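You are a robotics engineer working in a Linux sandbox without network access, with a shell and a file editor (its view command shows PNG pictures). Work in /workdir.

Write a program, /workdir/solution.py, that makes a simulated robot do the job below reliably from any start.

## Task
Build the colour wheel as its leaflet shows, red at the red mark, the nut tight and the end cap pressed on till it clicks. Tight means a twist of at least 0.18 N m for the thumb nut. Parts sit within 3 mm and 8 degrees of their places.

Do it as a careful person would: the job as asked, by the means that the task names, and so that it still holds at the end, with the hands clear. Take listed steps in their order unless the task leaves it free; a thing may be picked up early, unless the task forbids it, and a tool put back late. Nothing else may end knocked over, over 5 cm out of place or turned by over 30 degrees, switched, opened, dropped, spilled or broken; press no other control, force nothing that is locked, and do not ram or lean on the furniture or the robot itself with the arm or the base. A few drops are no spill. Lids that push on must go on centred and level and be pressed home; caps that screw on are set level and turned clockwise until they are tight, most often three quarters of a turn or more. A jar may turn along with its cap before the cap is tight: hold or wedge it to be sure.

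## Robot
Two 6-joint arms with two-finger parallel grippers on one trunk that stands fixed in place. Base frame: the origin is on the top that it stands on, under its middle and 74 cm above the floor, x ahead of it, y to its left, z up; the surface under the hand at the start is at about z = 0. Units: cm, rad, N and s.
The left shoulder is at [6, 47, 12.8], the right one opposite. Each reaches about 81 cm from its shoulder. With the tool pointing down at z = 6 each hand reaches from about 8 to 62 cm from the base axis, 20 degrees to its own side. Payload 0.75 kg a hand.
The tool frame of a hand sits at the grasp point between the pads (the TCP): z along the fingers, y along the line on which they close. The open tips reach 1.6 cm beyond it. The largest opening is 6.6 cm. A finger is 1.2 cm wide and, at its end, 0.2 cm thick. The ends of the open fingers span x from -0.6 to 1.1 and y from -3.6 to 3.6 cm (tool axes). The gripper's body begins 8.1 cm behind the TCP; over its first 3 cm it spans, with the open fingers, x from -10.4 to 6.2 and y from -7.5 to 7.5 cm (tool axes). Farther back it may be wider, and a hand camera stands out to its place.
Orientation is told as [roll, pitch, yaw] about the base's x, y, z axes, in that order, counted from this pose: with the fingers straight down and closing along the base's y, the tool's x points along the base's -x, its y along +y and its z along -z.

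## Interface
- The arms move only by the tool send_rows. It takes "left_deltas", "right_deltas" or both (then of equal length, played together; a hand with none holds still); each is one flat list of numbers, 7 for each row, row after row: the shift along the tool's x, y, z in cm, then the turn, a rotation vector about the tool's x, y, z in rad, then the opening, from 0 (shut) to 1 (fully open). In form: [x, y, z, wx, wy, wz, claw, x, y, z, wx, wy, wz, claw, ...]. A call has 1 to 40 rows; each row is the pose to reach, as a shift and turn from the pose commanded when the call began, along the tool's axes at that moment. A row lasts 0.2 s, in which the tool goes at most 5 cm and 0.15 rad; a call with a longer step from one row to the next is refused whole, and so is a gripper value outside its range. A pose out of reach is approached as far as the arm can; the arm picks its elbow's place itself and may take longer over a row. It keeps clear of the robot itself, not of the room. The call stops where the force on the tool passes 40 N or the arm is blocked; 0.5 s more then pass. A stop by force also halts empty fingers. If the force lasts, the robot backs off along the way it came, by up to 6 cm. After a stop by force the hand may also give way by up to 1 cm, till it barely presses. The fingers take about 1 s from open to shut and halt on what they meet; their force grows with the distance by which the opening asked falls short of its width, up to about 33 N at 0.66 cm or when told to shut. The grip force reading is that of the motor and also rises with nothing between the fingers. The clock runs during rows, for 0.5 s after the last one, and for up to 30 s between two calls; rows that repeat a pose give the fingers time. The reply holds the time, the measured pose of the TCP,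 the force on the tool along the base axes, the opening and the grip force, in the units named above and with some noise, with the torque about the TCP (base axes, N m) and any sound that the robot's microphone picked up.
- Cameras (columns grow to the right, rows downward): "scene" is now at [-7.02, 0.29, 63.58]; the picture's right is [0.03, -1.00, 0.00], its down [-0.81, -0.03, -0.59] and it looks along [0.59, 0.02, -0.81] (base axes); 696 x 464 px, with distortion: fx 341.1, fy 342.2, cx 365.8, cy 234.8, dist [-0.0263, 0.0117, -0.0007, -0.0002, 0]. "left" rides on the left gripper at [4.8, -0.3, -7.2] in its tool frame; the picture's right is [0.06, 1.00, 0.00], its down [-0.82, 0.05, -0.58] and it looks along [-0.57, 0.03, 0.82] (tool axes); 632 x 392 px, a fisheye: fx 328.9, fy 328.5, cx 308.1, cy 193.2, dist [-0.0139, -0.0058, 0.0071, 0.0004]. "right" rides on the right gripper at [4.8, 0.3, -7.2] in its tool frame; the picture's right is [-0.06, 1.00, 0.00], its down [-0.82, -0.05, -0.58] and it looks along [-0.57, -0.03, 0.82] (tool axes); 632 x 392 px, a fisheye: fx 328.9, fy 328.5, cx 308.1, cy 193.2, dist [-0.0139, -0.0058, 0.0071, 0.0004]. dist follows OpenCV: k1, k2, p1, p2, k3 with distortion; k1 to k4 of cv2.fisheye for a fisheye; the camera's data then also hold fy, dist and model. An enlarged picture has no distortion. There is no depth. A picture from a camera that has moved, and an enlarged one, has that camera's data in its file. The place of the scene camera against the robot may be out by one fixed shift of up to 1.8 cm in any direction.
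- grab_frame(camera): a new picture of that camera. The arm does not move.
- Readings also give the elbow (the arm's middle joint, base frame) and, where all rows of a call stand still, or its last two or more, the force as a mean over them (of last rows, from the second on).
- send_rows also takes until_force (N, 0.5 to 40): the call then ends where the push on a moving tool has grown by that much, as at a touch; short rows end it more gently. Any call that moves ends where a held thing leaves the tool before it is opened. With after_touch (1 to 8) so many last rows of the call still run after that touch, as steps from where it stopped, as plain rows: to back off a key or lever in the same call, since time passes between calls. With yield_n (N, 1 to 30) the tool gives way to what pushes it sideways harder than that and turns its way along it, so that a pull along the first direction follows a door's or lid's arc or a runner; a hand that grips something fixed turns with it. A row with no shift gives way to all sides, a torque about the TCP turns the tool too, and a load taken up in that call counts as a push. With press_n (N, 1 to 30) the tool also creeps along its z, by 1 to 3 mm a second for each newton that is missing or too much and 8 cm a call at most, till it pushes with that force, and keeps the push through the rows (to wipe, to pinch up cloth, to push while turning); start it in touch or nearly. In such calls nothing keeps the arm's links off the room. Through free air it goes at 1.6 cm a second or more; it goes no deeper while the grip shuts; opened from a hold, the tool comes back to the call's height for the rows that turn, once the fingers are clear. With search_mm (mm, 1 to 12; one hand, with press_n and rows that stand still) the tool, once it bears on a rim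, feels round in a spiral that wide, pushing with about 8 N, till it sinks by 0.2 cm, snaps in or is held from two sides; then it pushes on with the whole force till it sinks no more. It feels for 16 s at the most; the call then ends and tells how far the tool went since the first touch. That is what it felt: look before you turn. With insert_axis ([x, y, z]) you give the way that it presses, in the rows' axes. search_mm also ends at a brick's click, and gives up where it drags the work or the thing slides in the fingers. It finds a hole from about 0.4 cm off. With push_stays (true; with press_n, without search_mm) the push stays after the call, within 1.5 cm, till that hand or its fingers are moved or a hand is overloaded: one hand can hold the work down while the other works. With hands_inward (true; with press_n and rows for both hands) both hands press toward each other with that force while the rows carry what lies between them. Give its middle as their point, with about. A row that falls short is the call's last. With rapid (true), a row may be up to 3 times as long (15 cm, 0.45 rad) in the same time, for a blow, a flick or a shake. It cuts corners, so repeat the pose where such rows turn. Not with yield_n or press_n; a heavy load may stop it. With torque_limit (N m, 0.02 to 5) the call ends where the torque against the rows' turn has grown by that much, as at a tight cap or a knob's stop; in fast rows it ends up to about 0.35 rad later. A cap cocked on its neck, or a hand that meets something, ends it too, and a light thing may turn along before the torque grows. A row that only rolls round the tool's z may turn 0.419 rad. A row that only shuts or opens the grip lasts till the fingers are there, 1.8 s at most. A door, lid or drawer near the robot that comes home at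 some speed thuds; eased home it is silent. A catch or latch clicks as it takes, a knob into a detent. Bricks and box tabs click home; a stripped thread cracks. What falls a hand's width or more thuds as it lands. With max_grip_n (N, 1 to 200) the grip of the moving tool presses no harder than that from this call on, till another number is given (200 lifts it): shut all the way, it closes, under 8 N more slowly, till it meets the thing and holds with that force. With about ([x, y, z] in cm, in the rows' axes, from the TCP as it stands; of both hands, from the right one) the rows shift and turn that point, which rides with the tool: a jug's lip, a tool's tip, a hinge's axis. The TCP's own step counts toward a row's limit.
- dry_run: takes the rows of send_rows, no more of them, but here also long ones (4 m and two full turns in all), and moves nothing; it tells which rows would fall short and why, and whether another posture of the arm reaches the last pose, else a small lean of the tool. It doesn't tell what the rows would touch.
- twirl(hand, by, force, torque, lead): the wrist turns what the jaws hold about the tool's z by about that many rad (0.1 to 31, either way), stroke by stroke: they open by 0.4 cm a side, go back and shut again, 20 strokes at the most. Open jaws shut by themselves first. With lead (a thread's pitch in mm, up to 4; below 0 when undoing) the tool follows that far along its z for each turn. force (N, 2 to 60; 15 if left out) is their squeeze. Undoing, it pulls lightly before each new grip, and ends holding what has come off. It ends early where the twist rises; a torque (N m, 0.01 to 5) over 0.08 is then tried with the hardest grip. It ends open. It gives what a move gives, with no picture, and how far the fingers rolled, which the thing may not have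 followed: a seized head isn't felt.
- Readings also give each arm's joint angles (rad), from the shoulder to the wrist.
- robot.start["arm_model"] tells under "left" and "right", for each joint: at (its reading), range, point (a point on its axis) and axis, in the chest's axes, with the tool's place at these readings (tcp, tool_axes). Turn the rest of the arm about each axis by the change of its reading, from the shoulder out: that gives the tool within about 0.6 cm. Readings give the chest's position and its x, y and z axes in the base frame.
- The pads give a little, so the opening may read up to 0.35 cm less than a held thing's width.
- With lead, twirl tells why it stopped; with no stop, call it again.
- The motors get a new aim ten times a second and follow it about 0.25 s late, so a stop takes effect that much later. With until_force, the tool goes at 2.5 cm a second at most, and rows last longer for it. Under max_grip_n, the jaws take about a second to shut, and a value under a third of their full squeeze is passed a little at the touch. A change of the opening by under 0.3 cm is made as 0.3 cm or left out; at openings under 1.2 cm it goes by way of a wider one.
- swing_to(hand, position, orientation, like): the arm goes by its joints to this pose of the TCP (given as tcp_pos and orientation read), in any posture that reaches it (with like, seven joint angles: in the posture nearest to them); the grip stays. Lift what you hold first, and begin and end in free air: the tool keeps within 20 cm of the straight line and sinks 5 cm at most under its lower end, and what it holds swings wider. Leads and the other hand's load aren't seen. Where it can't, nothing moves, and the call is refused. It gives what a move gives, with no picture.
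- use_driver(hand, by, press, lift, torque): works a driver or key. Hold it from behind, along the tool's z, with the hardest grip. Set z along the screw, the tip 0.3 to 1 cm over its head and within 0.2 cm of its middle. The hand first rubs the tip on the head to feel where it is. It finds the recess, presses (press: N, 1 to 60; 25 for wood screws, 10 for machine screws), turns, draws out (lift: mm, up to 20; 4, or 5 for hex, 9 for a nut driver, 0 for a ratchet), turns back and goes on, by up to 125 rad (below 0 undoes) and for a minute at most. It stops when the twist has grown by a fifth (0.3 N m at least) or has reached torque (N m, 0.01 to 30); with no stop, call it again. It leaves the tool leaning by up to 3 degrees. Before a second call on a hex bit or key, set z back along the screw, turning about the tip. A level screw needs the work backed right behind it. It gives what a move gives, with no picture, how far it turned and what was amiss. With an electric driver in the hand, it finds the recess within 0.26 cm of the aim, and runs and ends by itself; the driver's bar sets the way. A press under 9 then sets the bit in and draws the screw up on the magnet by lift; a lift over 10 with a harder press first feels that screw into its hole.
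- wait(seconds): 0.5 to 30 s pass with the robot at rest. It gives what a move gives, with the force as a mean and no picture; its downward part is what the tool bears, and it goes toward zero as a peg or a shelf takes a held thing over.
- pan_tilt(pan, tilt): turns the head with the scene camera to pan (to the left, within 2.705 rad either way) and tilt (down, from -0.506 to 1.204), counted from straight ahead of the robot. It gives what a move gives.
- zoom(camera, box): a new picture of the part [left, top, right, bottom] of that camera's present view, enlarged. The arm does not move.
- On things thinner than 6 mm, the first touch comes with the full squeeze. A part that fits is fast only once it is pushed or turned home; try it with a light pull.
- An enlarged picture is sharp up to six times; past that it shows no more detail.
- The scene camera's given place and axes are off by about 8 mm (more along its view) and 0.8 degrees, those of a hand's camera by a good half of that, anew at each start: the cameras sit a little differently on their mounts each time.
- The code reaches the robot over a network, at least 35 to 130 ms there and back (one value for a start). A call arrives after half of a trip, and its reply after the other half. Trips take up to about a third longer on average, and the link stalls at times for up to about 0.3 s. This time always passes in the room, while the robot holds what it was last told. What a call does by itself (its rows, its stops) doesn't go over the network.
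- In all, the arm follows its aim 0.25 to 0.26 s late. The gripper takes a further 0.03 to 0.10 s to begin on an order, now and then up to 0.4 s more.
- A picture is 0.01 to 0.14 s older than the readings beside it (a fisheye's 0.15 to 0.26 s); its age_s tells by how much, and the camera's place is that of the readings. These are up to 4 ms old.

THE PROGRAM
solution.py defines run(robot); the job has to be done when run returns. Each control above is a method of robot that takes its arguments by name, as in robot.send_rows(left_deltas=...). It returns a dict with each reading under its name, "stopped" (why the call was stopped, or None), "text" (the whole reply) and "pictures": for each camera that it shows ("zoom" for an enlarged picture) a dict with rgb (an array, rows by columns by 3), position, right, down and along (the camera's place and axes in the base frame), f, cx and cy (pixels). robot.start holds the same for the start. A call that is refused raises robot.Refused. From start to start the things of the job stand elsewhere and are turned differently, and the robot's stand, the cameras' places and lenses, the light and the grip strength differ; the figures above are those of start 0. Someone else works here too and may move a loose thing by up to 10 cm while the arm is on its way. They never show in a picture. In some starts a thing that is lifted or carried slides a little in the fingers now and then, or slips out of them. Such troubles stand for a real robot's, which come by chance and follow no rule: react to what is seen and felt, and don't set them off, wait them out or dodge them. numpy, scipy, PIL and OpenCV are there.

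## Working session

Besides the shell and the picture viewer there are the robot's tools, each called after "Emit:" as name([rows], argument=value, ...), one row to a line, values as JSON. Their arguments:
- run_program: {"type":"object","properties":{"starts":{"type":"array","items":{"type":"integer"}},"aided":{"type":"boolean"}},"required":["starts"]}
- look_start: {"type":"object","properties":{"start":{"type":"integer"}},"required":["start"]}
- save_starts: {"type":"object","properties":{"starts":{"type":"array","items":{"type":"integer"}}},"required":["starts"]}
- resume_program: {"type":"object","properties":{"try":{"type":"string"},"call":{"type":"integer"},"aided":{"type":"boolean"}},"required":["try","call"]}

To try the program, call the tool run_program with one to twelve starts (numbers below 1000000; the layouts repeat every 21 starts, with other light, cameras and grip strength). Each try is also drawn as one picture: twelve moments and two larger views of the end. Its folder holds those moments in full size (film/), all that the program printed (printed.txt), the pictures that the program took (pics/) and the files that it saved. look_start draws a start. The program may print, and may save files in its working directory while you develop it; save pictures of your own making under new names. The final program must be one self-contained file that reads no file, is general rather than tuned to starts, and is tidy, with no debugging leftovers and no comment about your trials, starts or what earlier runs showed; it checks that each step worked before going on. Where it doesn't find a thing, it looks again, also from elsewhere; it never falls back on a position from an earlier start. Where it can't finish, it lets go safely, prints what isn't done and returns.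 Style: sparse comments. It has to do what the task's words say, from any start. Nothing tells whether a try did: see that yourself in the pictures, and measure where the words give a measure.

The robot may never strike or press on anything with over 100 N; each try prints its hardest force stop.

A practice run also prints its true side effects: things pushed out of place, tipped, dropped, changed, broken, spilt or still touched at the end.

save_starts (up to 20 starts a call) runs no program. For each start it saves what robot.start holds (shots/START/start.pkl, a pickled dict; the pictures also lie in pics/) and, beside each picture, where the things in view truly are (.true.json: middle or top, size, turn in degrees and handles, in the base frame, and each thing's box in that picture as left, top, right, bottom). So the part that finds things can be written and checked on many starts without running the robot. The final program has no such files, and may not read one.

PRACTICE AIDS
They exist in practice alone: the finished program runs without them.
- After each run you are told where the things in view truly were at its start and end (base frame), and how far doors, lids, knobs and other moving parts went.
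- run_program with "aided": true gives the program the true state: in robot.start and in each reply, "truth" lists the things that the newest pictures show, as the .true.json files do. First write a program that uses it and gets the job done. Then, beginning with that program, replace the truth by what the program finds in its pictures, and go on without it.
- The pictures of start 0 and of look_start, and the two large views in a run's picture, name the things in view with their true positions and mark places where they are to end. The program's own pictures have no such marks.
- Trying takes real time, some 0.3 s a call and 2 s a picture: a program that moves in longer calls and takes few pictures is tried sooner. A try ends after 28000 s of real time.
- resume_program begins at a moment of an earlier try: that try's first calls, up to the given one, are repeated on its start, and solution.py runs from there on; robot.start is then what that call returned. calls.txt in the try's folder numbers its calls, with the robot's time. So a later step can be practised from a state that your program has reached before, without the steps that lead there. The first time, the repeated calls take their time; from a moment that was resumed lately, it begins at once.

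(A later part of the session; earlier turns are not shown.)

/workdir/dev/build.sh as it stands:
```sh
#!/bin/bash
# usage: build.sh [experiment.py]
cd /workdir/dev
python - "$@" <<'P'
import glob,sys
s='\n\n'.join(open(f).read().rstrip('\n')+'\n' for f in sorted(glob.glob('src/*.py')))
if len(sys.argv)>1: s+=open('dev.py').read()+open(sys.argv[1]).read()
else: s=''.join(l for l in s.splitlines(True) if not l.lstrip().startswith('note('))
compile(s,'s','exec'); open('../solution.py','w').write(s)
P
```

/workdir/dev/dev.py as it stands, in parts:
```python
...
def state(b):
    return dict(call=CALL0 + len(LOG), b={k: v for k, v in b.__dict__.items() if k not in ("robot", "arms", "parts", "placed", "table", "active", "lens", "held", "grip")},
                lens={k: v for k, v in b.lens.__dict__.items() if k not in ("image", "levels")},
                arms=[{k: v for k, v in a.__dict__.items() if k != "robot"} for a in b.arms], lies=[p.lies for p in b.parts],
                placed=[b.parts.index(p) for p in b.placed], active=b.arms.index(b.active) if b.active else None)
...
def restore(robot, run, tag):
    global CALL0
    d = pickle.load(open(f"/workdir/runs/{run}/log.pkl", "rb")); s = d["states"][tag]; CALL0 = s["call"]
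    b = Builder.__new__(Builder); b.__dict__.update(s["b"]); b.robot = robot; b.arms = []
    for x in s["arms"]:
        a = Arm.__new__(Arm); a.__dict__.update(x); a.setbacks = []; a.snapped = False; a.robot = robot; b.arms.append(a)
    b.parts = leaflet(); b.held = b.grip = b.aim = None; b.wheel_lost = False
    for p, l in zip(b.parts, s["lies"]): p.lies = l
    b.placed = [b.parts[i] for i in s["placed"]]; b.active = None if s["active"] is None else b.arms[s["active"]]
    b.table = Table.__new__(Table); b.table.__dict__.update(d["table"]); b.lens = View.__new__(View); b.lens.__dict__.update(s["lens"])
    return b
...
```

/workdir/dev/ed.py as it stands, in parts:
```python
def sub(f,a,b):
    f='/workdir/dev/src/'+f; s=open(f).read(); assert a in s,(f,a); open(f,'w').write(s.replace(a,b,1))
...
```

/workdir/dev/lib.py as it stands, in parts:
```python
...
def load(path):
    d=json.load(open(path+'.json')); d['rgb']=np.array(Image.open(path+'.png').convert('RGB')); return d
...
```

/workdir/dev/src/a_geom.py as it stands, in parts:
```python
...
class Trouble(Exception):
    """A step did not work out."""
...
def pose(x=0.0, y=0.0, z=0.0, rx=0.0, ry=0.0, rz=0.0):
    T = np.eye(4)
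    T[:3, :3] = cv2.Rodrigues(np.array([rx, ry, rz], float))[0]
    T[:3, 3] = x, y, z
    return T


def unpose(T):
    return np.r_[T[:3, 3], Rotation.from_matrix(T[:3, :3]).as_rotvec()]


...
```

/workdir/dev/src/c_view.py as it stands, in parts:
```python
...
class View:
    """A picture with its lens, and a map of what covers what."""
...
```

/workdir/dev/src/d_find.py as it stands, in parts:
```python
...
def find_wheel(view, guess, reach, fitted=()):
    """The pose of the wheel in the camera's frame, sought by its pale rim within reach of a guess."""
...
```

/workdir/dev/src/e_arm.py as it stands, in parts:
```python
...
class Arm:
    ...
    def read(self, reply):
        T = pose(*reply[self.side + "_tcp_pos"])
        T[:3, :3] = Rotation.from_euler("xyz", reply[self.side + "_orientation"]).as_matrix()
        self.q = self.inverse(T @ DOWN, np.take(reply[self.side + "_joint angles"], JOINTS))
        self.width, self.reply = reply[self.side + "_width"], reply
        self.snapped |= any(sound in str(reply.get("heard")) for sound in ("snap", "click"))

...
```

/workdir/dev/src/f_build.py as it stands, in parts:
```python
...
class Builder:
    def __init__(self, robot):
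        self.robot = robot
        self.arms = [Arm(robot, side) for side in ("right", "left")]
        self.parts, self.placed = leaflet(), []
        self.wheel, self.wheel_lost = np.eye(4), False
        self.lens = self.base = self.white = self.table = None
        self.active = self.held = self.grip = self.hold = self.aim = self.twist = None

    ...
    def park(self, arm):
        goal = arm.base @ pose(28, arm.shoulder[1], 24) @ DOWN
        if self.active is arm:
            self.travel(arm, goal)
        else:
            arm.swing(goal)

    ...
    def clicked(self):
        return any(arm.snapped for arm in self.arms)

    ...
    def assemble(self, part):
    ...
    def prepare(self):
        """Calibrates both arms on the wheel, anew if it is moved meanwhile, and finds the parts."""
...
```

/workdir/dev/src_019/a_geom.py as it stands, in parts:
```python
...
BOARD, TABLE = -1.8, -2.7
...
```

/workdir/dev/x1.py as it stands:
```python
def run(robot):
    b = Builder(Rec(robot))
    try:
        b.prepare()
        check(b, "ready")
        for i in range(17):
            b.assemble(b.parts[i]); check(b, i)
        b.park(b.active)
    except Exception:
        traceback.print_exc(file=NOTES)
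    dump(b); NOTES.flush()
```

```bash
cd /workdir/dev; sed -n 381,720p src/f_build.py
```

```text
        arm.glide(lies @ push.shift @ push.tool, 0.3)
        arm.glide(lies @ pose(*0.8 * push.shift[:3, 3]) @ push.tool)
        arm.rise(3)

    def take(self, part, grip):
        arm = self.active
        hold = inv(arm.tool) @ part.lies
        arm.jaws(0)
        note("width", arm.width, arm.reply[arm.side + "_grip_force"])
        if not holds(arm, grip):
            part.lies = None
            raise Trouble(f"the {part.name} was not gripped")
        hold[1, 3] = inv(grip.tool)[1, 3]
        self.held, self.grip, self.hold, part.lies = part, grip, hold, None
        self.lift()

    def lift(self):
        on_post = self.on_post(self.active.tool @ self.hold)
        self.active.rise(POST_TOP + 1 - self.height if on_post else 2)

    # -------- putting down

    def inspect(self, view):
        """Measures how the part sits in the hand, and masks it in the picture. True if the hold is still good."""
        arm, part, grip = self.active, self.held, self.grip
        if not holds(arm, grip):
            raise Trouble(f"the {part.name} slipped out")
        guess = inv(view.mount) @ self.hold
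        sigma = (0.3, 0.3, 0.2, 0.08, 0.08, 0.08) if grip.rough else (0.3, 0.05, 0.15, 0.02, 0.05, 0.03)
        T, share, count = view.fit_shape(part.shape, guess, sigma, (16, 8, 4, 3, 2))
        if share < 0.7:
            wide = view.fit_shape(part.shape, guess, np.maximum(sigma, (0.7, 0.1, 0.5, 0, 0.25, 0)), (60, 30, 15, 8, 4, 3, 2))
            T, share, count = max((T, share, count), wide, key=lambda fit: fit[1])
        note("hold", unpose(inv(guess) @ T), share, count)
        if share < 0.45:
            return False
        view.cover(part.shape, T, HIDDEN, margin=3)
        self.hold = view.mount @ T @ pose(rz=0 if part.shape.spin else -yaw_of(inv(guess) @ T))
        slid = unpose(grip.tool @ self.hold)
        return abs(slid[0]) < 0.8 and -0.45 < slid[2] < 0.5 and norm(slid[3:]) < 0.15

    def let_go(self, clearance, rise):
        self.active.jaws(self.held.shape.width + clearance)
        self.held = None
        self.active.rise(rise)

    def set_down(self, spot):
        arm, part = self.active, self.held
        self.travel(arm, raised(spot, 2.5) @ self.grip.tool)
        self.inspect(arm.look())
        goal = spot @ inv(self.hold)
        if arm.joints(raised(goal, 2)) is None:
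            goal = spot @ self.grip.tool
            goal = raised(goal, spot[2, 3] - apply(goal @ self.hold, part.shape.outline)[:, 2].min())
        arm.glide(raised(goal, 0.5))
        arm.glide(raised(goal, -0.2), 0.2, free=False)
        part.lies = at_height(arm.tool @ self.hold, spot[2, 3])
        note("set down", unpose(inv(spot) @ arm.tool @ self.hold))
        self.let_go(1.2, 3)

    def put_aside(self):
        heights = self.obstacles(self.held)
        cost, spots = self.effort(self.active, self.grip, self.spots(self.held.shape, heights[1]), 4, heights)
        self.set_down(spots[(cost + 0.1 * norm((spots - self.active.tool)[:, :2, 3], axis=1)).argmin()])

    def over(self, seat, z, out=0.0):
        """The tool's pose that holds the part at a height z over the wheel, and out from its seat."""
        return self.wheel @ at_height(seat, z) @ pose(y=out) @ inv(self.hold)

    @property
    def height(self):
        return (inv(self.wheel) @ self.active.tool @ self.hold)[2, 3]

    def take_aim(self, seat, z, out=0.0):
        """Brings the part over its seat and looks at both."""
        arm = self.active
        for _ in range(3):
            if norm(arm.miss(self.over(seat, z, out))[:2]) > 1:
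                self.travel(arm, self.over(seat, z, out))
            else:
                arm.glide(self.over(seat, z, out))
            view = arm.look()
            if not self.inspect(view):
                raise Trouble(f"the {self.held.name} slid in the fingers")
            self.sight_wheel(view)
            if norm(arm.miss(self.over(seat, z, out))) < 1:
                return
        raise Trouble(f"the {self.held.name} did not get over its place")

    def fit_block(self, seat):
        """Lowers a block between its neighbours, a little outward where there is room, and then onto its pegs."""
        arm, shape = self.active, self.held.shape
        between = 1.3 if shape is COLOUR_BLOCK else 1.8
        for _ in range(4):
            self.take_aim(seat, shape.height + 0.9, 0.3)
            arm.glide(self.over(seat, shape.height + 0.4, 0.3), 0.3)
            arm.settle(self.over(seat, shape.height + 0.4, 0.3), 0.15, 0.25, self.hold[:3, 3], 3)
            note("over", self.off(seat))
            arm.glide(self.over(seat, between + 0.1, 0.3), 0.3)
            note("between", self.off(seat))
            if self.height > between + 0.6:
                continue
            arm.glide(self.over(seat, between), 0.15)
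            arm.settle(self.over(seat, between), 0.08, 0.25, self.hold[:3, 3], 4)
            note("aimed", self.off(seat))
            arm.glide(self.over(seat, 0.3), 0.15, free=False)
            note("in", self.off(seat))
            if self.height > PEG_TOP - 0.3:
                arm.search(6, 3)
                note("searched", self.off(seat))
            if 0.05 < self.height <= PEG_TOP - 0.3:
                arm.glide(raised(arm.tool, -self.height - 0.25), 0.2, free=False)
                note("down", self.off(seat))
            if self.height < 0.25:
                return self.let_go(0.4, 3 if shape is COLOUR_BLOCK else POST_TOP - 1)
            arm.rise(shape.height + 0.6 - self.height)
        raise Trouble(f"the {self.held.name} did not go onto its pegs")

    def thread(self, seat):
        """Starts the held part on the post."""
        arm = self.active
        for _ in range(4):
            self.take_aim(seat, POST_TOP + 1)
            arm.glide(self.over(seat, POST_TOP + 0.35), 0.3)
            arm.settle(self.over(seat, POST_TOP + 0.35), 0.08, 0.25, self.hold[:3, 3], 4)
            note("aimed", self.off(seat))
            arm.glide(self.over(seat, POST_TOP - 0.8), 0.15, free=False)
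            note("in", self.off(seat), arm.reply[arm.side + "_ft_force"])
            sunk = self.height < POST_TOP - 0.35 or arm.search(4, 4)
            note("searched", self.off(seat), arm.reply[arm.side + "_ft_force"])
            if sunk and self.height < POST_TOP - 0.35 and norm((inv(self.wheel) @ arm.tool @ self.hold)[:2, 3]) < 0.9:
                return
            arm.rise(POST_TOP + 1 - self.height)
        raise Trouble(f"the {self.held.name} did not go onto the post")

    def slide_down(self, seat, z):
        arm = self.active
        self.wheel[:2, 3] = (arm.tool @ self.hold)[:2, 3]
        for _ in range(7):
            if self.height > z + 0.12:
                arm.glide(self.over(seat, max(self.height - 2.5, z - 0.25)), 0.3, free=self.height > z + 2.5)
                note("slid", self.off(seat), arm.reply[arm.side + "_ft_force"])

    def fit(self, seat):
        """Sets the held part on its seat, lets go and looks where it is."""
        arm, part = self.active, self.held
        self.aim = self.wheel @ seat @ self.grip.tool
        if part.shape.spin > PI:
            self.fit_block(seat)
        else:
            self.thread(seat)
            self.slide_down(seat, {NUT: THREAD, CAP: seat[2, 3] + 0.3}.get(part.shape, seat[2, 3]))
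            self.let_go(1.0, OVER_POST - arm.tool[2, 3])
        view = arm.look()
        self.sight_wheel(view, part)
        part.lies = self.sight_on_wheel(view, part)

    def grip_nut(self, nut, roll):
        """Takes the nut anew, with the wrist rolled back."""
        arm = self.active
        arm.jaws(NUT.width + 1.4)
        arm.roll(roll, 0.4)
        nut.lies = self.sight_on_wheel(arm.look(), nut)
        if nut.lies is None:
            raise Trouble("the thumb nut was not seen on the post")
        self.wheel[:2, 3] = nut.lies[:2, 3]
        goal = pose(*nut.lies[:3, 3], rz=yaw_of(arm.tool @ DOWN)) @ pose(z=NUT_GRIP) @ DOWN
        if norm(arm.miss(goal)) > 1:
            arm.glide(raised(goal, 0.2))
        arm.settle(goal, 0.15, 0.25, (0, 0, 1), 4)
        arm.jaws(0)
        if abs(arm.width - NUT.width + 0.15) > 0.35:
            raise Trouble("the thumb nut was not gripped")

    def tighten(self, nut):
        """Screws the nut down stroke by stroke, bearing on it so that the wheel's base does not turn along."""
        arm, idle = self.go_over(self.wheel[:2, 3], OVER_POST), [0.1]
        for _ in range(14):
            self.grip_nut(nut, -ROLL)
            arm.bear(NUT_BEAR)
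            note("bear", arm.reply[arm.side + "_ft_force"], unpose(inv(self.wheel) @ arm.tool @ DOWN))
            if arm.roll(ROLL, 0.2, torque_limit=0.06):
                idle.append(arm.twist)
                note("stroke", arm.twist, arm.width, arm.reply[arm.side + "_ft_force"], apply(inv(self.wheel) @ arm.tool, (0, 0, 0)))
                arm.ease()
                continue
            self.grip_nut(nut, min(arm.rolled, 1.5))
            arm.bear(NUT_BEAR)
            twists = []
            while len(twists) < 14 and max(twists, default=0) < TWIST + 0.12:
                arm.roll(arm.rolled + 0.08, 0.03)
                twists.append(arm.twist - np.median(idle))
            note("tight", np.array(twists), nut.lies[2, 3], np.array(idle))
            arm.ease()
            twist = np.mean(sorted(twists)[-2:])
            if twist > TWIST + 0.03 and (nut.lies - self.wheel @ nut.seat)[2, 3] < 0.25:
                self.twist = twist
                arm.jaws(NUT.width + 1.4)
                return arm.rise(OVER_POST - arm.tool[2, 3])
        raise Trouble("the thumb nut did not get tight")

    def press(self, cap):
        """Presses the cap home with the shut fingertips."""
        arm = self.go_over(self.wheel[:2, 3], OVER_POST + 0.7)
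        view = arm.look()
        self.sight_wheel(view, cap)
        cap.lies = self.sight_on_wheel(view, cap)
        if cap.lies is None:
            raise Trouble("the end cap was not seen on the post")
        arm.jaws(0)
        top = self.wheel @ cap.seat @ pose(z=CAP_TOP, rz=yaw_of(inv(self.wheel) @ arm.tool @ DOWN)) @ DOWN @ pose(-PAD_X, 0, -TIP)
        arm.settle(raised(top, 0.9), 0.1, 0.25, (PAD_X, 0, TIP), 4)
        arm.glide(top, 0.2, free=False)
        for force in (12, 19, 26, 33):
            if force == 12 or not self.clicked():
                arm.bear(force)
                note("pressed", unpose(inv(top) @ arm.tool), arm.reply[arm.side + "_ft_force"], arm.width)
        arm.ease()
        arm.rise(1.5)
        arm.jaws(FULL_OPEN)
        cap.lies = self.sight_on_wheel(arm.look(), cap)
        if cap.lies is None or not self.clicked():
            raise Trouble("the end cap did not click")

    def clicked(self):
        return any(arm.snapped for arm in self.arms)

    def off(self, seat):
        return unpose(inv(self.wheel @ at_height(seat, 0)) @ self.active.tool @ self.hold)

    # -------- step by step

    def seek(self, part):
        """Looks for a part on the table and on the wheel, from the head and then with the hands."""
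        if self.active:
            self.park(self.active)
        self.follow_wheel()
        centre = self.wheel[:2, 3]
        self.survey([part], self.whole_table())
        if part.lies is None:
            view = self.go_over(centre, OVER_POST + 1).look()
            self.sight_wheel(view)
            part.lies = self.sight_on_wheel(view, part)
        if part.lies is None:
            self.park(self.active)
            part.lies = self.find([(self.close_up(centre, (16, 16)), centre, (12, 12), PEG_TOP)], part, 0.35)
        for x, y in ((-6, -20), (8, -30), (-6, 25), (8, 35)):
            if part.lies is None:
                self.survey([part], [(self.go_over((x, y), 13).look(), (x, y), (16, 16), BOARD)])
        if part.lies is None:
            part.missed = []
            raise Trouble(f"the {part.name} was not found")

    def attempt(self, part):
        if part.lies is None:
            self.seek(part)
        if not self.arrived(part):
            grip, source, target, then = self.choose(part)
            if self.approach(part, grip, source):
                if then:
                    self.take(part, grip)
                    then(target)
                else:
                    self.shove(part, grip)
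        if self.arrived(part):
            if part.shape is NUT:
                self.tighten(part)
            elif part.shape is CAP:
                self.press(part)
            part.lies = None
            self.placed.append(part)

    def recover(self):
        """Gets the hand free and empty after a step went wrong."""
        arm = self.active
        if self.held:
            arm.jaws(0)
        if self.held and holds(arm, self.grip):
            self.lift()
        else:
            self.held = None
            arm.jaws(max(arm.width + 0.5, arm.claw * FULL_OPEN) if arm.claw else arm.width + 1.2)
            arm.rise(OVER_POST - arm.tool[2, 3])
        if self.wheel_lost:
            arm.rise(OVER_POST + 3 - arm.tool[2, 3])
            self.park(arm)
            self.follow_wheel()
        if self.held:
            self.put_aside()

    def assemble(self, part):
        troubled = False
        for arm in self.arms:
            arm.setbacks, arm.snapped = [], False
        for _ in range(12):
            try:
                if troubled and self.active:
                    self.recover()
                troubled, self.aim = False, None
                self.attempt(part)
            except (Trouble, self.robot.Refused, np.linalg.LinAlgError) as trouble:
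                print(f"Trying again: {trouble}")
                note("TROUBLE", trouble)
                troubled = True
                if self.aim is not None:
                    self.active.setbacks.append((self.aim, 3))
            if part in self.placed:
                return
        raise Trouble(f"the {part.name} could not be fitted")

    def prepare(self):
        """Calibrates both arms on the wheel, anew if it is moved meanwhile, and finds the parts."""
        for _ in range(3):
            try:
                for arm in self.arms:
                    self.park(arm)
                view = self.set_frame()
                for arm in self.arms:
                    self.calibrate(arm)
                    self.park(arm)
                if not self.follow_wheel():
                    self.table = Table(view, self.arms[0].base)
                    return self.survey(self.parts, self.whole_table())
            except Trouble as trouble:
                print(f"Trying again: {trouble}")
        raise Trouble("the arms could not be calibrated")


def holds(arm, grip):
    return abs(arm.width - grip.shape.width + 0.1) < 0.4


def nearest_turn(shape, T, like):
    """The same pose of a symmetric shape, turned as nearly like another as can be."""
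    turn = wrap(yaw_of(like) - yaw_of(T))
    return T @ pose(rz=shape.spin * round(turn / shape.spin) if shape.spin else turn)
```

```bash
cd /workdir/dev; cat lib.py; cat s1.py; cat ed.py; cat x2.py; ls; ls ../shots/0 ../shots/0/pics; ls ../runs | tail -20
```

```text
import os,glob,json,pickle,sys
from PIL import Image
_d=os.path.dirname(os.path.abspath(__file__))
note=lambda *a:None
exec(compile(''.join(open(f).read() for f in sorted(glob.glob(_d+'/src/*.py'))),'sol','exec'))
np.set_printoptions(suppress=True,precision=3,linewidth=170)
def load(path):
    d=json.load(open(path+'.json')); d['rgb']=np.array(Image.open(path+'.png').convert('RGB')); return d
def draw(v,items,s=2,mask=True):
    im=v.image.copy()
    if mask: im[v.levels>=HIDDEN,2]+=50
    im=cv2.resize(np.clip(im,0,255).astype(np.uint8),None,fx=s,fy=s,interpolation=cv2.INTER_CUBIC)
    for T,P in items:
        for u in v.project(apply(T,P[:,:3])):
            cv2.circle(im,tuple(np.rint(((u+.5)*s-.5)*8).astype(int).tolist()),6,(0,255,0),-1,cv2.LINE_AA,3)
    return im
def grid(ims,cols,out='/tmp/a.png'):
    H=max(i.shape[0] for i in ims); W=max(i.shape[1] for i in ims); rows=-(-len(ims)//cols)
    o=np.zeros((rows*H,cols*W,3),np.uint8)
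    for k,i in enumerate(ims): o[k//cols*H:k//cols*H+i.shape[0],k%cols*W:k%cols*W+i.shape[1]]=i
    Image.fromarray(o).save(out)
import types
def runlog(run): return pickle.load(open(f'{_d}/../runs/{run}/log.pkl','rb'))
def view_of(run,call,d=None):
    d=d or runlog(run); calls=[d['call0']+i for i,l in enumerate(d['log'],1) if l[0] in('zoom','grab_frame')]
    fs=sorted(glob.glob(f'{_d}/../runs/{run}/pics/*.json'),key=lambda f:int(os.path.basename(f).split('_')[0])); f=fs[len(fs)-len(calls)+calls.index(call)][:-5]
    v=View(load(f)); v.__dict__.update(d['poses'].get(call,{}))
    if getattr(v,'mount',None) is not None: v.cover_fingers(inv(v.mount),v.width)
    return v
def table_of(d):
    t=Table.__new__(Table); t.__dict__.update(d["table"]); t.surface=t.floor; return t
# offline: survey and hover detection on recorded runs
from lib import *
import re,time
def truth(run):
    s=int(run.split('start')[1])%21
    W=pose(32.2,.3 if s in (0,4,9,13) else -4.7,2.7)
    try: tr={t['name']:t for t in json.load(open(f'../shots/{s}/pics/000_scene.true.json'))['things']}
    except OSError: return {}
    out={}
    for p in leaflet():
        t=[t for n,t in tr.items() if p.name.split()[0] in n.split()]
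        if t: out[p.name]=apply(inv(W),t[0]['centre'])
    return out
def survey(run,d):
    st=d['states']['ready']; b=Builder.__new__(Builder); b.__dict__.update(st['b']); b.parts=leaflet(); b.placed=[]; b.table=table_of(d)
    calls=[i for i,l in enumerate(d['log'][:st['call']],1) if l[0]=='zoom'][-6:]; it=iter(calls)
    b.close_up=lambda *a:view_of(run,next(it),d)
    import lib; fits={}; old=lib.locate
    def loc(views,part,table):
        r=old(views,part,table); fits[part.name]=r[0]; return r
    lib.locate=loc; b.survey(b.parts,b.whole_table()); lib.locate=old
    tr=truth(run); msg=''
    for p in b.parts:
        e=None if p.lies is None or p.name not in tr else norm(apply(p.lies,(0,0,p.shape.height/2))[:2]-tr[p.name][:2])
        if p.lies is None or fits[p.name]<0.6 or (e or 0)>0.8: msg+=f' {p.name.split()[0]}:{fits[p.name]:.2f}'+(f'/e{e:.1f}' if e is not None else '' if p.lies is None else f'@{p.lies[0,3]:.0f},{p.lies[1,3]:.0f}')
    return msg
def hovers(run,d,only):
    parts={p.name:p for p in leaflet()}; table=table_of(d); msg=''; src=None
    for l in open(f'../runs/{run}/notes.txt'):
        m=re.match(r'#(\d+) plan (\D+) [\d.]+ \w+ \[[^]]*\] \[([^]]*)\]',l)
        if m: src=np.array(m[3].split(),float)
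        m=re.match(r'#(\d+) (?:hover|found) (\D+) ([\d.]+)',l)
        if m and src is not None and d['log'][int(m[1])-1-d['call0']][1].get('camera') in ('left','right') and (not only or m[2] in only):
            v=view_of(run,int(m[1]),d); fit,T=locate([(v,src[:2],(3,3),BOARD)],parts[m[2]],table)
            if only or fit<0.7: msg+=f' #{m[1]} {m[2].split()[0]}:{m[3]}>{fit:.2f}'+(f'/d{norm(T[:2,3]-src[:2]):.1f}' if T is not None else '')
    return msg
if __name__=='__main__':
    mode=sys.argv[1]
    for run in sys.argv[2:]:
        run=os.path.basename(run); d=runlog(run)
        if 'ready' not in d['states']: continue
        print(run, survey(run,d) if mode=='s' else hovers(run,d,[] if mode=='h' else mode.split(',')),flush=True)
def sub(f,a,b):
    f='/workdir/dev/src/'+f; s=open(f).read(); assert a in s,(f,a); open(f,'w').write(s.replace(a,b,1))
def cut(f,a,b,new):
    f='/workdir/dev/src/'+f; s=open(f).read(); i=s.index(a); j=s.index(b,i) if b else len(s); open(f,'w').write(s[:i]+new+s[j:])
def run(robot):
    b = restore(Rec(robot), "016_start0", 14)
    try:
        for i in range(15, 17):
            b.attempt(b.parts[i]); check(b, i)
        note([t for l in LOG[-40:] for t in l[2].get("truth", []) if "cap" in t["name"]][-2:])
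    except Exception:
        traceback.print_exc(file=NOTES)
    dump(b); NOTES.flush()
base0.py
build.sh
c1.py
c2.py
dev.py
e.py
e1.py
e2.py
e3.py
e4.py
ed.py
f1.py
f2.py
g0.py
j1.py
j2.py
k0.py
k1.py
k2.py
lib.py
m1.py
m2.py
m3.py
m4.py
m5.py
m6.py
m7.py
m8.py
m9.py
meas.txt
mont.py
p1.py
p2.py
s1.py
scene_T.pkl
src
src_019
t.py
t1.py
v.py
x1.py
x2.py
../shots/0:
pics
start.pkl

../shots/0/pics:
000_left.json
000_left.png
000_left.true.json
000_right.json
000_right.png
000_right.true.json
000_scene.json
000_scene.png
000_scene.true.json
006_start0
007_start0
008_start0
009_start19
010_start0
011_start0
012_start0
013_start0
014_start0
015_start0
016_start0
017_start0
018_start1
018_start2
018_start3
018_start4
019_start1
019_start2
019_start6
019_start7
```

```bash
cd /workdir/dev; export OMP_NUM_THREADS=1 OPENBLAS_NUM_THREADS=1; cat > w1.py <<'E'
from lib import *
for s in range(20):
    v=View(load(f'../shots/{s}/pics/000_scene'))
    t=time.time(); T,share,n=find_wheel(v,inv(v.stated)@pose(33,0,-TABLE),15)
    u=unpose(v.stated@T); print(s,u[:3],np.degrees(u[3:]),round(share,2),n,round(time.time()-t,1))
E
python w1.py; python s1.py s ../runs/019_start7 ../runs/019_start1
```

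```text
0 [34.48   0.551  3.114] [-0.611 -0.296  0.211] 0.83 345 0.8
1 [33.833 -3.602  3.551] [ 0.024 -1.166  0.69 ] 0.74 308 0.7
2 [32.923 -3.447  4.231] [ 0.061 -0.173  0.021] 0.81 338 0.7
3 [32.25  -3.913  2.552] [-0.051 -0.173  0.423] 0.82 342 0.6
4 [33.482  1.095  2.619] [-0.158 -0.245  0.39 ] 0.74 307 0.7
5 [31.864 -5.476  4.088] [-0.012  0.305 -0.138] 0.81 339 0.7
6 [33.221 -5.194  4.234] [-0.016 -0.467 -0.313] 0.81 340 0.6
7 [32.46 -5.08  2.84] [-0.095  0.277  0.177] 0.84 351 0.6
8 [31.522 -5.113  3.483] [ 0.353 -0.31  -0.81 ] 0.81 337 0.7
9 [32.642  1.005  3.486] [ 0.434 -0.656  0.363] 0.83 346 0.6
10 [31.586 -4.24   5.061] [-0.219 -0.749  0.149] 0.86 358 0.7
11 [30.432 -6.57   2.584] [-0.654  0.223 -0.188] 0.73 307 0.6
12 [33.039 -4.975  3.178] [-0.248 -0.368  0.009] 0.82 344 0.7
13 [34.318  0.87   3.271] [ 0.115 -1.184  0.094] 0.81 339 0.6
14 [31.632 -5.111  3.323] [ 0.543 -0.873  0.457] 0.86 361 0.6
15 [31.427 -4.011  3.673] [0.251 0.104 0.443] 0.83 348 0.6
16 [32.358 -3.99   2.125] [ 0.135 -0.241 -0.211] 0.78 327 0.7
17 [32.782 -3.203  3.095] [ 0.451 -0.223  0.071] 0.7 291 0.7
18 [31.896 -2.753  4.225] [ 0.102 -0.54   0.748] 0.77 321 0.7
19 [31.669 -5.651  2.467] [-0.792 -0.26  -0.214] 0.73 304 0.7
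019_start7 
019_start1 
```

```bash
cd /workdir/dev; export OMP_NUM_THREADS=1 OPENBLAS_NUM_THREADS=1; python - <<'E'
from ed import *
sub('f_build.py','''        raise Trouble("the arms could not be calibrated")
''','''        raise Trouble("the arms could not be calibrated")

    def withdraw(self):
        """Sets down what is still held and takes the hand clear."""
        for step in (self.recover, self.recover, lambda: self.park(self.active)) if self.active else ():
            try:
                step()
            except self.setback as trouble:
                print(f"While withdrawing: {trouble}")
''')
sub('f_build.py','''            except (Trouble, self.robot.Refused, np.linalg.LinAlgError) as trouble:
''','''            except self.setback as trouble:
''')
sub('f_build.py','''        self.robot = robot
        self.arms''','''        self.robot, self.setback = robot, (Trouble, robot.Refused, np.linalg.LinAlgError)
        self.arms''')
open('src/g_run.py','w').write('''def run(robot):
    builder = Builder(robot)
    try:
        builder.prepare()
        for part in builder.parts:
            builder.assemble(part)
            print(f"Fitted: {part.name}")
        builder.park(builder.active)
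    except builder.setback as trouble:
        print(f"Giving up: {trouble}")
        builder.withdraw()
    missing = [part.name for part in builder.parts if part not in builder.placed]
    print("Not done: " + ", ".join(missing) if missing
          else f"Done: the nut held a twist of {builder.twist:.2f} N m and the end cap clicked.")
''')
s=open('dev.py').read()
s=s.replace('"lens", "held", "grip")','"lens", "held", "grip", "setback")').replace('b.robot = robot; b.arms = []','b.robot = robot; b.arms = []; b.setback = (Trouble, robot.Refused, np.linalg.LinAlgError)')
open('dev.py','w').write(s)
E
./build.sh x1.py
```

```text
(no output)
```

Emit:
run_program(starts=[1,2,6,7])

```text
start 1: the program ran to its end; ended at 1578 s after 841 calls; force stops 0; side effects: none; picture: runs/020_start1/film.png
truly, at the start (base frame, cm): red colour block middle [13.9, -8.6, 0.8], turned -101.0 degrees; orange colour block middle [33.3, -44.5, 1.7], turned -17.0 degrees; yellow colour block middle [18.5, 16.8, 1.3], turned 1.0 degrees; green colour block middle [45.2, 35.9, 1.7], turned -16.0 degrees; teal colour block middle [33.5, -28.7, 1.7], turned -82.0 degrees; blue colour block middle [12.7, 2.3, 0.8], turned 67.0 degrees; purple colour block middle [21.7, -38.4, 1.7], turned -131.0 degrees; pink colour block middle [33.6, 37.9, 1.7], turned 144.0 degrees; white shade block middle [41.9, 17.3, 2.3], turned -96.0 degrees; grey shade block middle [48.9, -37.5, 2.3], turned 146.0 degrees; black shade block middle [43.4, 27.6, 2.3], turned 48.0 degrees; brown shade block middle [41.9, -26.7, 2.3], turned -83.0 degrees; wooden hub middle [34.4, -19.7, 2.8], turned 152.0 degrees; pointer middle [46.6, -6.6, 1.3], turned 98.0 degrees; steel collar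 middle [51.6, -13.6, 1.3], turned -165.0 degrees; thumb nut middle [49.7, -25.2, 1.6], turned -90.0 degrees
truly, at the end (base frame, cm): red colour block middle [38.4, -3.0, 3.5], turned -93.0 degrees; orange colour block middle [36.1, -8.0, 3.5], turned -138.0 degrees; yellow colour block middle [30.8, -9.8, 3.5], turned 177.0 degrees; green colour block middle [25.8, -7.5, 3.5], turned 132.0 degrees; teal colour block middle [23.9, -2.3, 3.5], turned 87.0 degrees; blue colour block middle [26.3, 2.7, 3.5], turned 42.0 degrees; purple colour block middle [31.5, 4.5, 3.5], turned -3.0 degrees; pink colour block middle [36.5, 2.2, 3.5], turned -47.0 degrees; white shade block middle [34.6, -2.8, 4.1], turned -93.0 degrees; grey shade block middle [31.0, -6.1, 4.1], turned 177.0 degrees; black shade block middle [27.7, -2.4, 4.1], turned 87.0 degrees; brown shade block middle [31.3, 0.8, 4.1], turned -3.0 degrees; wooden hub middle [31.2, -2.7, 4.6], turned 165.0 degrees; pointer middle [31.2, -2.7, 6.9], turned -3.0 degrees; steel collar middle [31.2, -2.7, 7.7], turned 165.0 degrees; thumb nut middle [31.2, -2.6, 8.8], turned -150.0 degrees
Trying again: the left hand can't reach its goal
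Trying again: a part slipped out of the left hand
Trying again: the white block did not go onto its pegs
Trying again: the brown block is not where it was

start 2: the program ran to its end; ended at 507 s after 239 calls; force stops 0; side effects: none; picture: runs/020_start2/film.png
truly, at the start (base frame, cm): red colour block middle [19.4, -24.8, 1.4], turned -110.0 degrees; orange colour block middle [33.7, -46.9, 1.7], turned 9.0 degrees; yellow colour block middle [5.4, 13.2, 0.8], turned 22.0 degrees; green colour block middle [33.2, 27.8, 1.7], turned -85.0 degrees; teal colour block middle [33.5, -28.7, 1.7], turned -82.0 degrees; blue colour block middle [2.8, 28.9, 0.8], turned -90.0 degrees; purple colour block middle [19.8, -37.8, 1.4], turned -108.0 degrees; pink colour block middle [49.0, 28.3, 1.7], turned -119.0 degrees; white shade block middle [41.9, 17.3, 2.3], turned -96.0 degrees; grey shade block middle [45.8, -32.0, 2.3], turned 159.0 degrees; black shade block middle [38.7, 39.5, 1.9], turned -142.0 degrees; brown shade block middle [41.0, -21.2, 2.3], turned 116.0 degrees; wooden hub middle [32.5, 17.7, 2.8], turned -90.0 degrees; pointer middle [49.9, -7.7, 1.3], turned -72.0 degrees; steel collar middle [49.2, -18.2, 1.3], turned -90.0 degrees; thumb nut middle [50.1, -23.0, 1.6], turned 142.0 degrees
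truly, at the end (base frame, cm): red colour block middle [39.4, -4.6, 3.5], turned -90.0 degrees; orange colour block middle [37.4, -9.8, 3.5], turned -134.0 degrees; yellow colour block middle [32.3, -11.9, 3.5], turned -180.0 degrees; green colour block middle [27.1, -9.8, 3.5], turned 135.0 degrees; teal colour block middle [25.0, -4.7, 3.5], turned 90.0 degrees; blue colour block middle [2.4, 31.3, 0.8], turned -59.0 degrees; purple colour block middle [19.8, -37.8, 1.4], turned -108.0 degrees; pink colour block middle [49.0, 28.3, 1.7], turned -119.0 degrees; white shade block middle [41.9, 17.3, 2.3], turned -96.0 degrees; grey shade block middle [45.8, -32.0, 2.3], turned 159.0 degrees; black shade block middle [38.7, 39.5, 1.9], turned -142.0 degrees; brown shade block middle [41.0, -21.2, 2.3], turned 116.0 degrees; wooden hub middle [32.5, 17.7, 2.8], turned -90.0 degrees; pointer middle [49.9, -7.7, 1.3], turned -72.0 degrees; steel collar middle [49.2, -18.2, 1.3], turned -90.0 degrees; thumb nut middle [50.1, -23.0, 1.6], turned 142.0 degrees
Trying again: no hand can bring the blue block to its place
Trying again: no hand can bring the blue block to its place
Trying again: no hand can bring the blue block to its place
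Trying again: no hand can bring the blue block to its place
Trying again: no hand can bring the blue block to its place
Trying again: no hand can bring the blue block to its place
Trying again: no hand can bring the blue block to its place
Trying again: no hand can bring the blue block to its place
Trying again: no hand can bring the blue block to its place
Trying again: no hand can bring the blue block to its place

start 6: the program ran to its end; ended at 1741 s after 789 calls; force stops 0; side effects: none; picture: runs/020_start6/film.png
truly, at the start (base frame, cm): red colour block middle [23.5, -21.3, 1.7], turned -126.0 degrees; orange colour block middle [41.2, -43.1, 1.7], turned 154.0 degrees; yellow colour block middle [11.4, 22.0, 0.8], turned -66.0 degrees; green colour block middle [48.7, 35.9, 1.7], turned 125.0 degrees; teal colour block middle [33.5, -28.7, 1.7], turned -82.0 degrees; blue colour block middle [11.5, -4.1, 0.8], turned 8.0 degrees; purple colour block middle [18.7, -38.6, 1.3], turned -54.0 degrees; pink colour block middle [33.1, 36.6, 1.7], turned 177.0 degrees; white shade block middle [41.9, 17.3, 2.3], turned -96.0 degrees; grey shade block middle [51.0, -42.0, 2.3], turned -75.0 degrees; black shade block middle [39.5, 26.0, 2.3], turned 149.0 degrees; brown shade block middle [41.9, -26.7, 2.3], turned -83.0 degrees; wooden hub middle [36.5, 12.5, 2.8], turned 86.0 degrees; pointer middle [50.8, -6.1, 1.3], turned -101.0 degrees; steel collar middle [47.1, -18.9, 1.3], turned 124.0 degrees; thumb nut middle [49.7, -25.2, 1.6], turned -90.0 degrees
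truly, at the end (base frame, cm): red colour block middle [39.3, -5.7, 3.5], turned -93.0 degrees; orange colour block middle [37.0, -10.7, 3.5], turned -138.0 degrees; yellow colour block middle [31.8, -12.6, 3.5], turned 178.0 degrees; green colour block middle [26.8, -10.3, 3.5], turned 132.0 degrees; teal colour block middle [24.9, -5.1, 3.5], turned 88.0 degrees; blue colour block middle [27.2, -0.1, 3.5], turned 42.0 degrees; purple colour block middle [32.5, 1.8, 3.5], turned -2.0 degrees; pink colour block middle [37.5, -0.5, 3.5], turned -48.0 degrees; white shade block middle [35.6, -5.5, 4.1], turned -93.0 degrees; grey shade block middle [32.0, -8.8, 4.1], turned 178.0 degrees; black shade block middle [28.7, -5.3, 4.1], turned 88.0 degrees; brown shade block middle [32.2, -2.0, 4.1], turned -2.0 degrees; wooden hub middle [32.2, -5.3, 4.6], turned 68.0 degrees; pointer middle [32.1, -5.4, 6.9], turned 178.0 degrees; steel collar middle [32.1, -5.3, 7.7], turned 92.0 degrees; thumb nut middle [32.1, -5.4, 8.8], turned -149.0 degrees
Trying again: no hand can bring the purple block to its place
Trying again: row 1 steps farther than a row can; nothing moved
Trying again: no hand can bring the purple block to its place
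Trying again: row 1 steps farther than a row can; nothing moved
Trying again: the fingers did not get down beside the purple block
Trying again: the pink block was not found
Trying again: no hand can bring the end cap to its place
Trying again: no hand can bring the end cap to its place
Trying again: no hand can bring the end cap to its place
Trying again: no hand can bring the end cap to its place
Trying again: no hand can bring the end cap to its place
Trying again: no hand can bring the end cap to its place
Trying again: no hand can bring the end cap to its place
Trying again: no hand can bring the end cap to its place
Trying again: no hand can bring the end cap to its place
Trying again: no hand can bring the end cap to its place
Trying again: no hand can bring the end cap to its place
Trying again: no hand can bring the end cap to its place

start 7: the program ran to its end; ended at 1427 s after 719 calls; force stops 0; side effects: none; picture: runs/020_start7/film.png
truly, at the start (base frame, cm): red colour block middle [18.6, -38.3, 1.3], turned 114.0 degrees; orange colour block middle [42.3, -36.2, 1.7], turned -48.0 degrees; yellow colour block middle [24.9, 31.5, 1.7], turned 5.0 degrees; green colour block middle [33.5, 19.3, 1.7], turned -80.0 degrees; teal colour block middle [33.5, -28.7, 1.7], turned -82.0 degrees; blue colour block middle [9.8, 21.8, 0.8], turned 76.0 degrees; purple colour block middle [7.9, -12.9, 0.8], turned -120.0 degrees; pink colour block middle [40.1, 28.3, 1.7], turned -90.0 degrees; white shade block middle [41.3, 15.2, 2.3], turned -109.0 degrees; grey shade block middle [42.9, -45.6, 2.3], turned -93.0 degrees; black shade block middle [48.0, 27.8, 2.3], turned 69.0 degrees; brown shade block middle [43.3, -22.2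, 2.3], turned -109.0 degrees; wooden hub middle [50.0, 11.3, 2.8], turned 89.0 degrees; pointer middle [49.2, -4.7, 1.3], turned -87.0 degrees; steel collar middle [51.8, -17.7, 1.3], turned 121.0 degrees; thumb nut middle [49.7, -25.2, 1.6], turned -90.0 degrees
truly, at the end (base frame, cm): red colour block middle [39.3, -4.4, 3.5], turned -90.0 degrees; orange colour block middle [37.1, -9.5, 3.5], turned -134.0 degrees; yellow colour block middle [32.1, -11.6, 3.5], turned -180.0 degrees; green colour block middle [26.9, -9.6, 3.5], turned 135.0 degrees; teal colour block middle [24.8, -4.5, 3.5], turned 90.0 degrees; blue colour block middle [26.9, 0.6, 3.5], turned 45.0 degrees; purple colour block middle [31.9, 2.8, 3.5], turned 0.0 degrees; pink colour block middle [37.1, 0.7, 3.5], turned -44.0 degrees; white shade block middle [35.5, -4.4, 4.1], turned -90.0 degrees; grey shade block middle [32.0, -7.9, 4.1], turned -178.0 degrees; black shade block middle [28.6, -4.5, 4.1], turned 91.0 degrees; brown shade block middle [32.0, -1.0, 4.1], turned 0.0 degrees; wooden hub middle [32.1, -4.4, 4.6], turned 90.0 degrees; pointer middle [32.0, -4.5, 6.9], turned -180.0 degrees; steel collar middle [32.0, -4.4, 7.7], turned 98.0 degrees; thumb nut middle [32.0, -4.4, 8.8], turned -144.0 degrees
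Trying again: no hand can bring the red block to its place
Trying again: the fingers did not get down beside the yellow block
Trying again: the fingers did not get down beside the yellow block
Trying again: the fingers did not get down beside the end cap
```

```bash
cd /workdir/runs; for s in 1 7; do echo == $s; grep -E "TROUBLE|STOP|TEXT|tight|pressed|stroke|bear|on wheel (thumb|end|pointer|hub|collar)|Trace|Error" 020_start$s/notes.txt | cut -c1-220; done
```

```text
== 1
#189 TROUBLE the left hand can't reach its goal
#253 STOP stopped in row 2 (right hand): it sank and bears again, or is held from two sides; the commanded pose is now the measured one
#253 TEXT the right tool went since the first touch: [-0.2, -0.45, -1.09]
#359 STOP stopped in row 2 (left hand): it sank and bears again, or is held from two sides; the commanded pose is now the measured one
#359 TEXT the left tool went since the first touch: [-0.45, 0.25, -1.1]
#375 STOP stopped in row 6 (left hand): the held thing left the tool; the commanded pose is now the measured one
#375 TROUBLE a part slipped out of the left hand
#413 TEXT the left tool went since the first touch: [-1.04, -0.46, -0.16]
#426 TEXT the left tool went since the first touch: [-0.27, -0.11, 0.0]
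#442 TEXT the left tool went since the first touch: [0.2, 0.19, -0.24]
#455 STOP stopped in row 2 (left hand): it sank and bears again, or is held from two sides; the commanded pose is now the measured one
#455 TEXT the left tool went since the first touch: [-0.35, 0.27, -0.26]
#456 TROUBLE the white block did not go onto its pegs
#489 STOP stopped in row 2 (left hand): it sank and bears again, or is held from two sides; the commanded pose is now the measured one
#489 TEXT the left tool went since the first touch: [-0.03, 0.44, -0.61]
#503 TEXT the left tool went since the first touch: [-0.04, -0.41, -0.15]
#540 STOP stopped in row 2 (right hand): it sank and bears again, or is held from two sides; the commanded pose is now the measured one
#540 TEXT the right tool went since the first touch: [-0.07, -0.39, -1.01]
#581 TROUBLE the brown block is not where it was
#642 on wheel hub [ 0.04 -0.01  0.04 -0.19 -0.29 -0.27] 0.89 0.99
#665 on wheel pointer [-0.15 -0.   -0.04 -0.03 -0.06  0.02] 0.91 0.6
#665 on wheel pointer [-0.15 -0.   -0.04  0.03 -0.04  0.01] 0.92 0.6
#665 on wheel pointer [-0.07  0.18 -0.01 -0.03 -0.1  10.02] 0.14 0.34
#665 on wheel pointer [ -0.16   0.08  -0.21   0.16   1.04 -21.08] 0.33 0.31
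#665 on wheel pointer [-0.08  0.05 -0.    0.07 -0.03 26.26] 0.37 0.33
#665 on wheel pointer [ -0.15  -0.23  -0.    -0.02  -0.13 -31.53] 0.35 0.3
#665 on wheel pointer [-0.1   0.2  -0.05 -0.22  0.25 40.08] 0.35 0.35
#665 on wheel pointer [ -0.04  -0.04  -0.01   0.04   0.12 -52.18] 0.23 0.24
#665 on wheel pointer [-0.03  0.03 -0.02 -0.08  0.11 50.01] 0.34 0.21
#665 on wheel pointer [ -0.19   0.02  -0.06   0.07   0.17 -61.87] 0.36 0.17
#665 on wheel pointer [-0.21  0.06 -0.02 -0.6   0.7  59.91] 0.35 0.29
#665 on wheel pointer [ -0.29  -0.04  -0.11   0.53   0.52 -69.4 ] 0.33 0.21
#665 on wheel pointer [-0.39  0.14 -0.07 -0.7   0.6  74.71] 0.24 0.22
#665 on wheel pointer [ -0.21   0.04   0.04  -0.47  -0.02 -83.58] 0.26 0.2
#665 on wheel pointer [-0.18 -0.11  0.21 -0.34  0.22 83.59] 0.23 0.21
#689 on wheel collar [ 0.03 -0.02  0.08  0.12  0.17  0.05] 0.93 0.57
#713 on wheel thumb nut [-0.04 -0.01  0.81 -0.22 -0.08 -0.01] 0.91 0.89
#718 on wheel thumb nut [-0.07  0.05  0.8   0.33 -0.07  0.04] 0.88 0.51
#718 on wheel thumb nut [-0.07  0.05  0.81  0.38 -0.16  0.04] 0.88 0.51
#723 bear [2.1, 2.6, 6.8] [   0.1    -0.      8.35    1.26    0.11 -133.1 ]
#725 stroke 0.13 2.69 [0.0, -1.0, 3.0] [-0.04  0.12  8.15]
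#730 on wheel thumb nut [-0.03 -0.03  0.69  0.23  0.03  0.04] 0.9 0.49
#730 on wheel thumb nut [-0.03 -0.02  0.69  0.3  -0.03  0.04] 0.91 0.49
#733 bear [1.3, 1.3, 6.7] [   0.     -0.11    7.98    0.9    -0.47 -132.08]
#735 stroke 0.13 2.69 [-1.5, -2.6, 1.1] [-0.06  0.09  7.82]
#740 on wheel thumb nut [-0.1  -0.11  0.59  0.01 -0.24  0.03] 0.78 0.44
#740 on wheel thumb nut [-0.09 -0.1   0.6   0.01 -0.35  0.03] 0.84 0.44
#742 bear [1.1, 1.4, 5.1] [  -0.01   -0.12    7.74    0.41   -0.93 -132.49]
#744 stroke 0.14 2.69 [2.3, 3.3, 3.9] [-0.06 -0.02  7.59]
#749 on wheel thumb nut [-0.11 -0.15  0.47  0.25 -0.35  0.01] 0.88 0.46
#749 on wheel thumb nut [-0.1  -0.15  0.47  0.26 -0.39 -0.  ] 0.88 0.46
#754 bear [1.6, 3.5, 10.2] [   0.04   -0.06    7.79    0.11    0.27 -133.54]
#756 stroke 0.11 2.69 [2.9, 5.6, 8.5] [0.   0.09 7.61]
#761 on wheel thumb nut [-0.02 -0.03  0.36  0.23 -0.26  0.  ] 0.78 0.41
#761 on wheel thumb nut [-0.02 -0.02  0.37  0.28 -0.31  0.  ] 0.79 0.41
#766 bear [0.5, 0.6, 7.4] [   0.01   -0.09    7.83    0.47    0.17 -133.48]
#768 stroke 0.1 2.69 [1.9, 2.4, 5.1] [-0.02  0.03  7.69]
#773 on wheel thumb nut [-0.03 -0.03  0.26  0.03 -0.15  0.01] 0.78 0.5
#773 on wheel thumb nut [-0.03 -0.02  0.27 -0.01 -0.18  0.02] 0.81 0.5
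#777 bear [0.7, 1.2, 4.9] [  -0.06   -0.15    7.46    0.01   -0.15 -132.85]
#779 stroke 0.12 2.85 [0.2, 1.1, 4.4] [-0.09 -0.23  7.33]
#784 on wheel thumb nut [-0.1  -0.15  0.14  0.23 -0.28 -0.  ] 0.85 0.4
#784 on wheel thumb nut [-0.09 -0.14  0.16  0.43 -0.4   0.  ] 0.86 0.4
#787 bear [-2.5, -5.6, 3.6] [   0.15    0.08    7.88    1.05    0.53 -132.65]
#789 STOP stopped in row 11 (right hand): the torque grew by the amount asked; the commanded pose is now the measured one
#792 on wheel thumb nut [-0.02 -0.04  0.04  0.   -0.11  0.03] 0.87 0.49
#792 on wheel thumb nut [-0.03 -0.03  0.06  0.19  0.09  0.04] 0.79 0.49
#799 tight [-0.08  0.11  0.28  0.33] 5.46 [0.1  0.13 0.13 0.14 0.11 0.1  0.12]
#823 STOP stopped in row 2 (left hand): it sank and bears again, or is held from two sides; the commanded pose is now the measured one
#823 TEXT the left tool went since the first touch: [-0.16, 0.46, -0.78]
#826 on wheel end cap [ 0.01  0.03  0.25  0.78  0.18 -0.01] 0.88 0.43
#826 on wheel end cap [ 0.    0.04  0.27  0.82  0.19 -0.01] 0.88 0.43
#831 on wheel end cap [-0.02 -0.05  0.25 -0.33  0.14  0.  ] 0.96 0.39
#831 on wheel end cap [-0.02 -0.05  0.27 -0.3   0.09  0.  ] 0.94 0.38
#835 TEXT heard: snap
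#835 pressed [-0.11 -0.08 -0.02  0.04 -0.51 -0.24] [3.3, 7.5, 15.6] 0.0
#839 on wheel end cap [-0.   -0.03  0.14 -0.34  0.04  0.01] 0.97 0.32
#839 on wheel end cap [-0.01 -0.04  0.18 -0.26 -0.01  0.01] 0.97 0.32
== 7
#50 TROUBLE no hand can bring the red block to its place
#165 TROUBLE the fingers did not get down beside the yellow block
#175 TROUBLE the fingers did not get down beside the yellow block
#378 TEXT the left tool went since the first touch: [-0.1, 0.37, -0.09]
#452 STOP stopped in row 2 (left hand): it sank and bears again, or is held from two sides; the commanded pose is now the measured one
#452 TEXT the left tool went since the first touch: [0.0, 0.0, -1.22]
#506 on wheel hub [ 0.05  0.04  0.06 -0.04 -0.2  -0.16] 0.87 1.0
#530 on wheel pointer [-0.05  0.01 -0.04 -0.03  0.75 -0.34] 0.92 0.89
#557 on wheel collar [-0.06 -0.    0.11  0.23  0.06  0.06] 0.94 0.52
#577 STOP stopped in row 2 (right hand): it sank and bears again, or is held from two sides; the commanded pose is now the measured one
#577 TEXT the right tool went since the first touch: [-0.17, -0.15, -1.17]
#581 on wheel thumb nut [ 0.01  0.    0.79  0.06 -0.09  0.02] 0.95 0.93
#586 on wheel thumb nut [ 0.17  0.03  0.84  0.13 -0.15 -0.02] 0.91 1.0
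#590 bear [-0.3, 2.5, 13.2] [  -0.1     0.09    8.14   -0.04    0.2  -139.24]
#592 stroke 0.15 2.69 [1.1, 2.3, 9.2] [-0.09  0.09  7.99]
#597 on wheel thumb nut [ 0.01 -0.02  0.67  0.35  0.14 -0.  ] 0.83 0.96
#600 bear [1.3, 3.7, 10.1] [   0.06    0.16    8.35   -0.26    0.83 -139.78]
#602 stroke 0.13 2.69 [-1.7, -1.2, 5.4] [-0.    0.32  8.17]
#607 on wheel thumb nut [ 0.02  0.    0.58  0.13 -0.1  -0.  ] 0.81 0.98
#609 bear [-0.2, -0.3, 5.9] [  -0.2    -0.      7.92   -1.37   -0.04 -139.55]
#611 stroke 0.14 2.69 [-2.1, -4.2, 1.7] [-0.12 -0.03  7.73]
#616 on wheel thumb nut [ 0.01 -0.04  0.5   0.14 -0.26 -0.01] 0.9 0.98
#618 bear [-2.3, -1.4, 1.7] [  -0.21    0.02    7.73   -1.77   -0.04 -139.49]
#620 stroke 0.11 2.69 [-1.4, -3.3, 3.0] [-0.23 -0.25  7.63]
#625 on wheel thumb nut [-0.05 -0.13  0.43  0.42 -0.12 -0.01] 0.9 0.98
#629 bear [-5.5, -6.6, 8.7] [  -0.23   -0.01    7.73   -1.16   -0.19 -139.63]
#631 stroke 0.09 2.69 [0.3, 2.3, 10.5] [-0.12  0.01  7.53]
#636 on wheel thumb nut [ 0.   -0.01  0.25  0.29  0.06 -0.01] 0.84 0.91
#640 bear [0.6, 1.8, 11.2] [  -0.17    0.03    7.57   -0.27   -0.02 -139.49]
#642 stroke 0.13 2.69 [-2.1, -1.6, 9.0] [-0.12 -0.01  7.44]
#647 on wheel thumb nut [ 0.04  0.01  0.14  0.09 -0.19  0.  ] 0.78 0.95
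#651 bear [2.4, 4.9, 11.4] [  -0.02    0.1     7.46    0.33    0.26 -139.24]
#653 STOP stopped in row 13 (right hand): the torque grew by the amount asked; the commanded pose is now the measured one
#656 on wheel thumb nut [-0.08  0.04  0.08  0.17  0.27 -0.  ] 0.89 1.0
#660 tight [0.19 0.33] 5.41 [0.1  0.15 0.13 0.14 0.11 0.09 0.13]
#675 TROUBLE the fingers did not get down beside the end cap
#698 STOP stopped in row 2 (left hand): it sank and bears again, or is held from two sides; the commanded pose is now the measured one
#698 TEXT the left tool went since the first touch: [-0.15, 0.39, -0.91]
#698 TEXT heard: snap
#701 on wheel end cap [-0.01  0.08  0.12  0.5   0.29  0.  ] 0.93 0.85
#706 on wheel end cap [-0.02 -0.03  0.17 -0.3   0.33 -0.01] 0.94 0.85
#713 pressed [ 0.24 -0.09 -0.07  0.6  -0.4  -0.11] [1.4, 2.1, 14.5] 0.0
#717 on wheel end cap [-0.02 -0.04  0.17 -0.33  0.2  -0.03] 0.93 0.86
```

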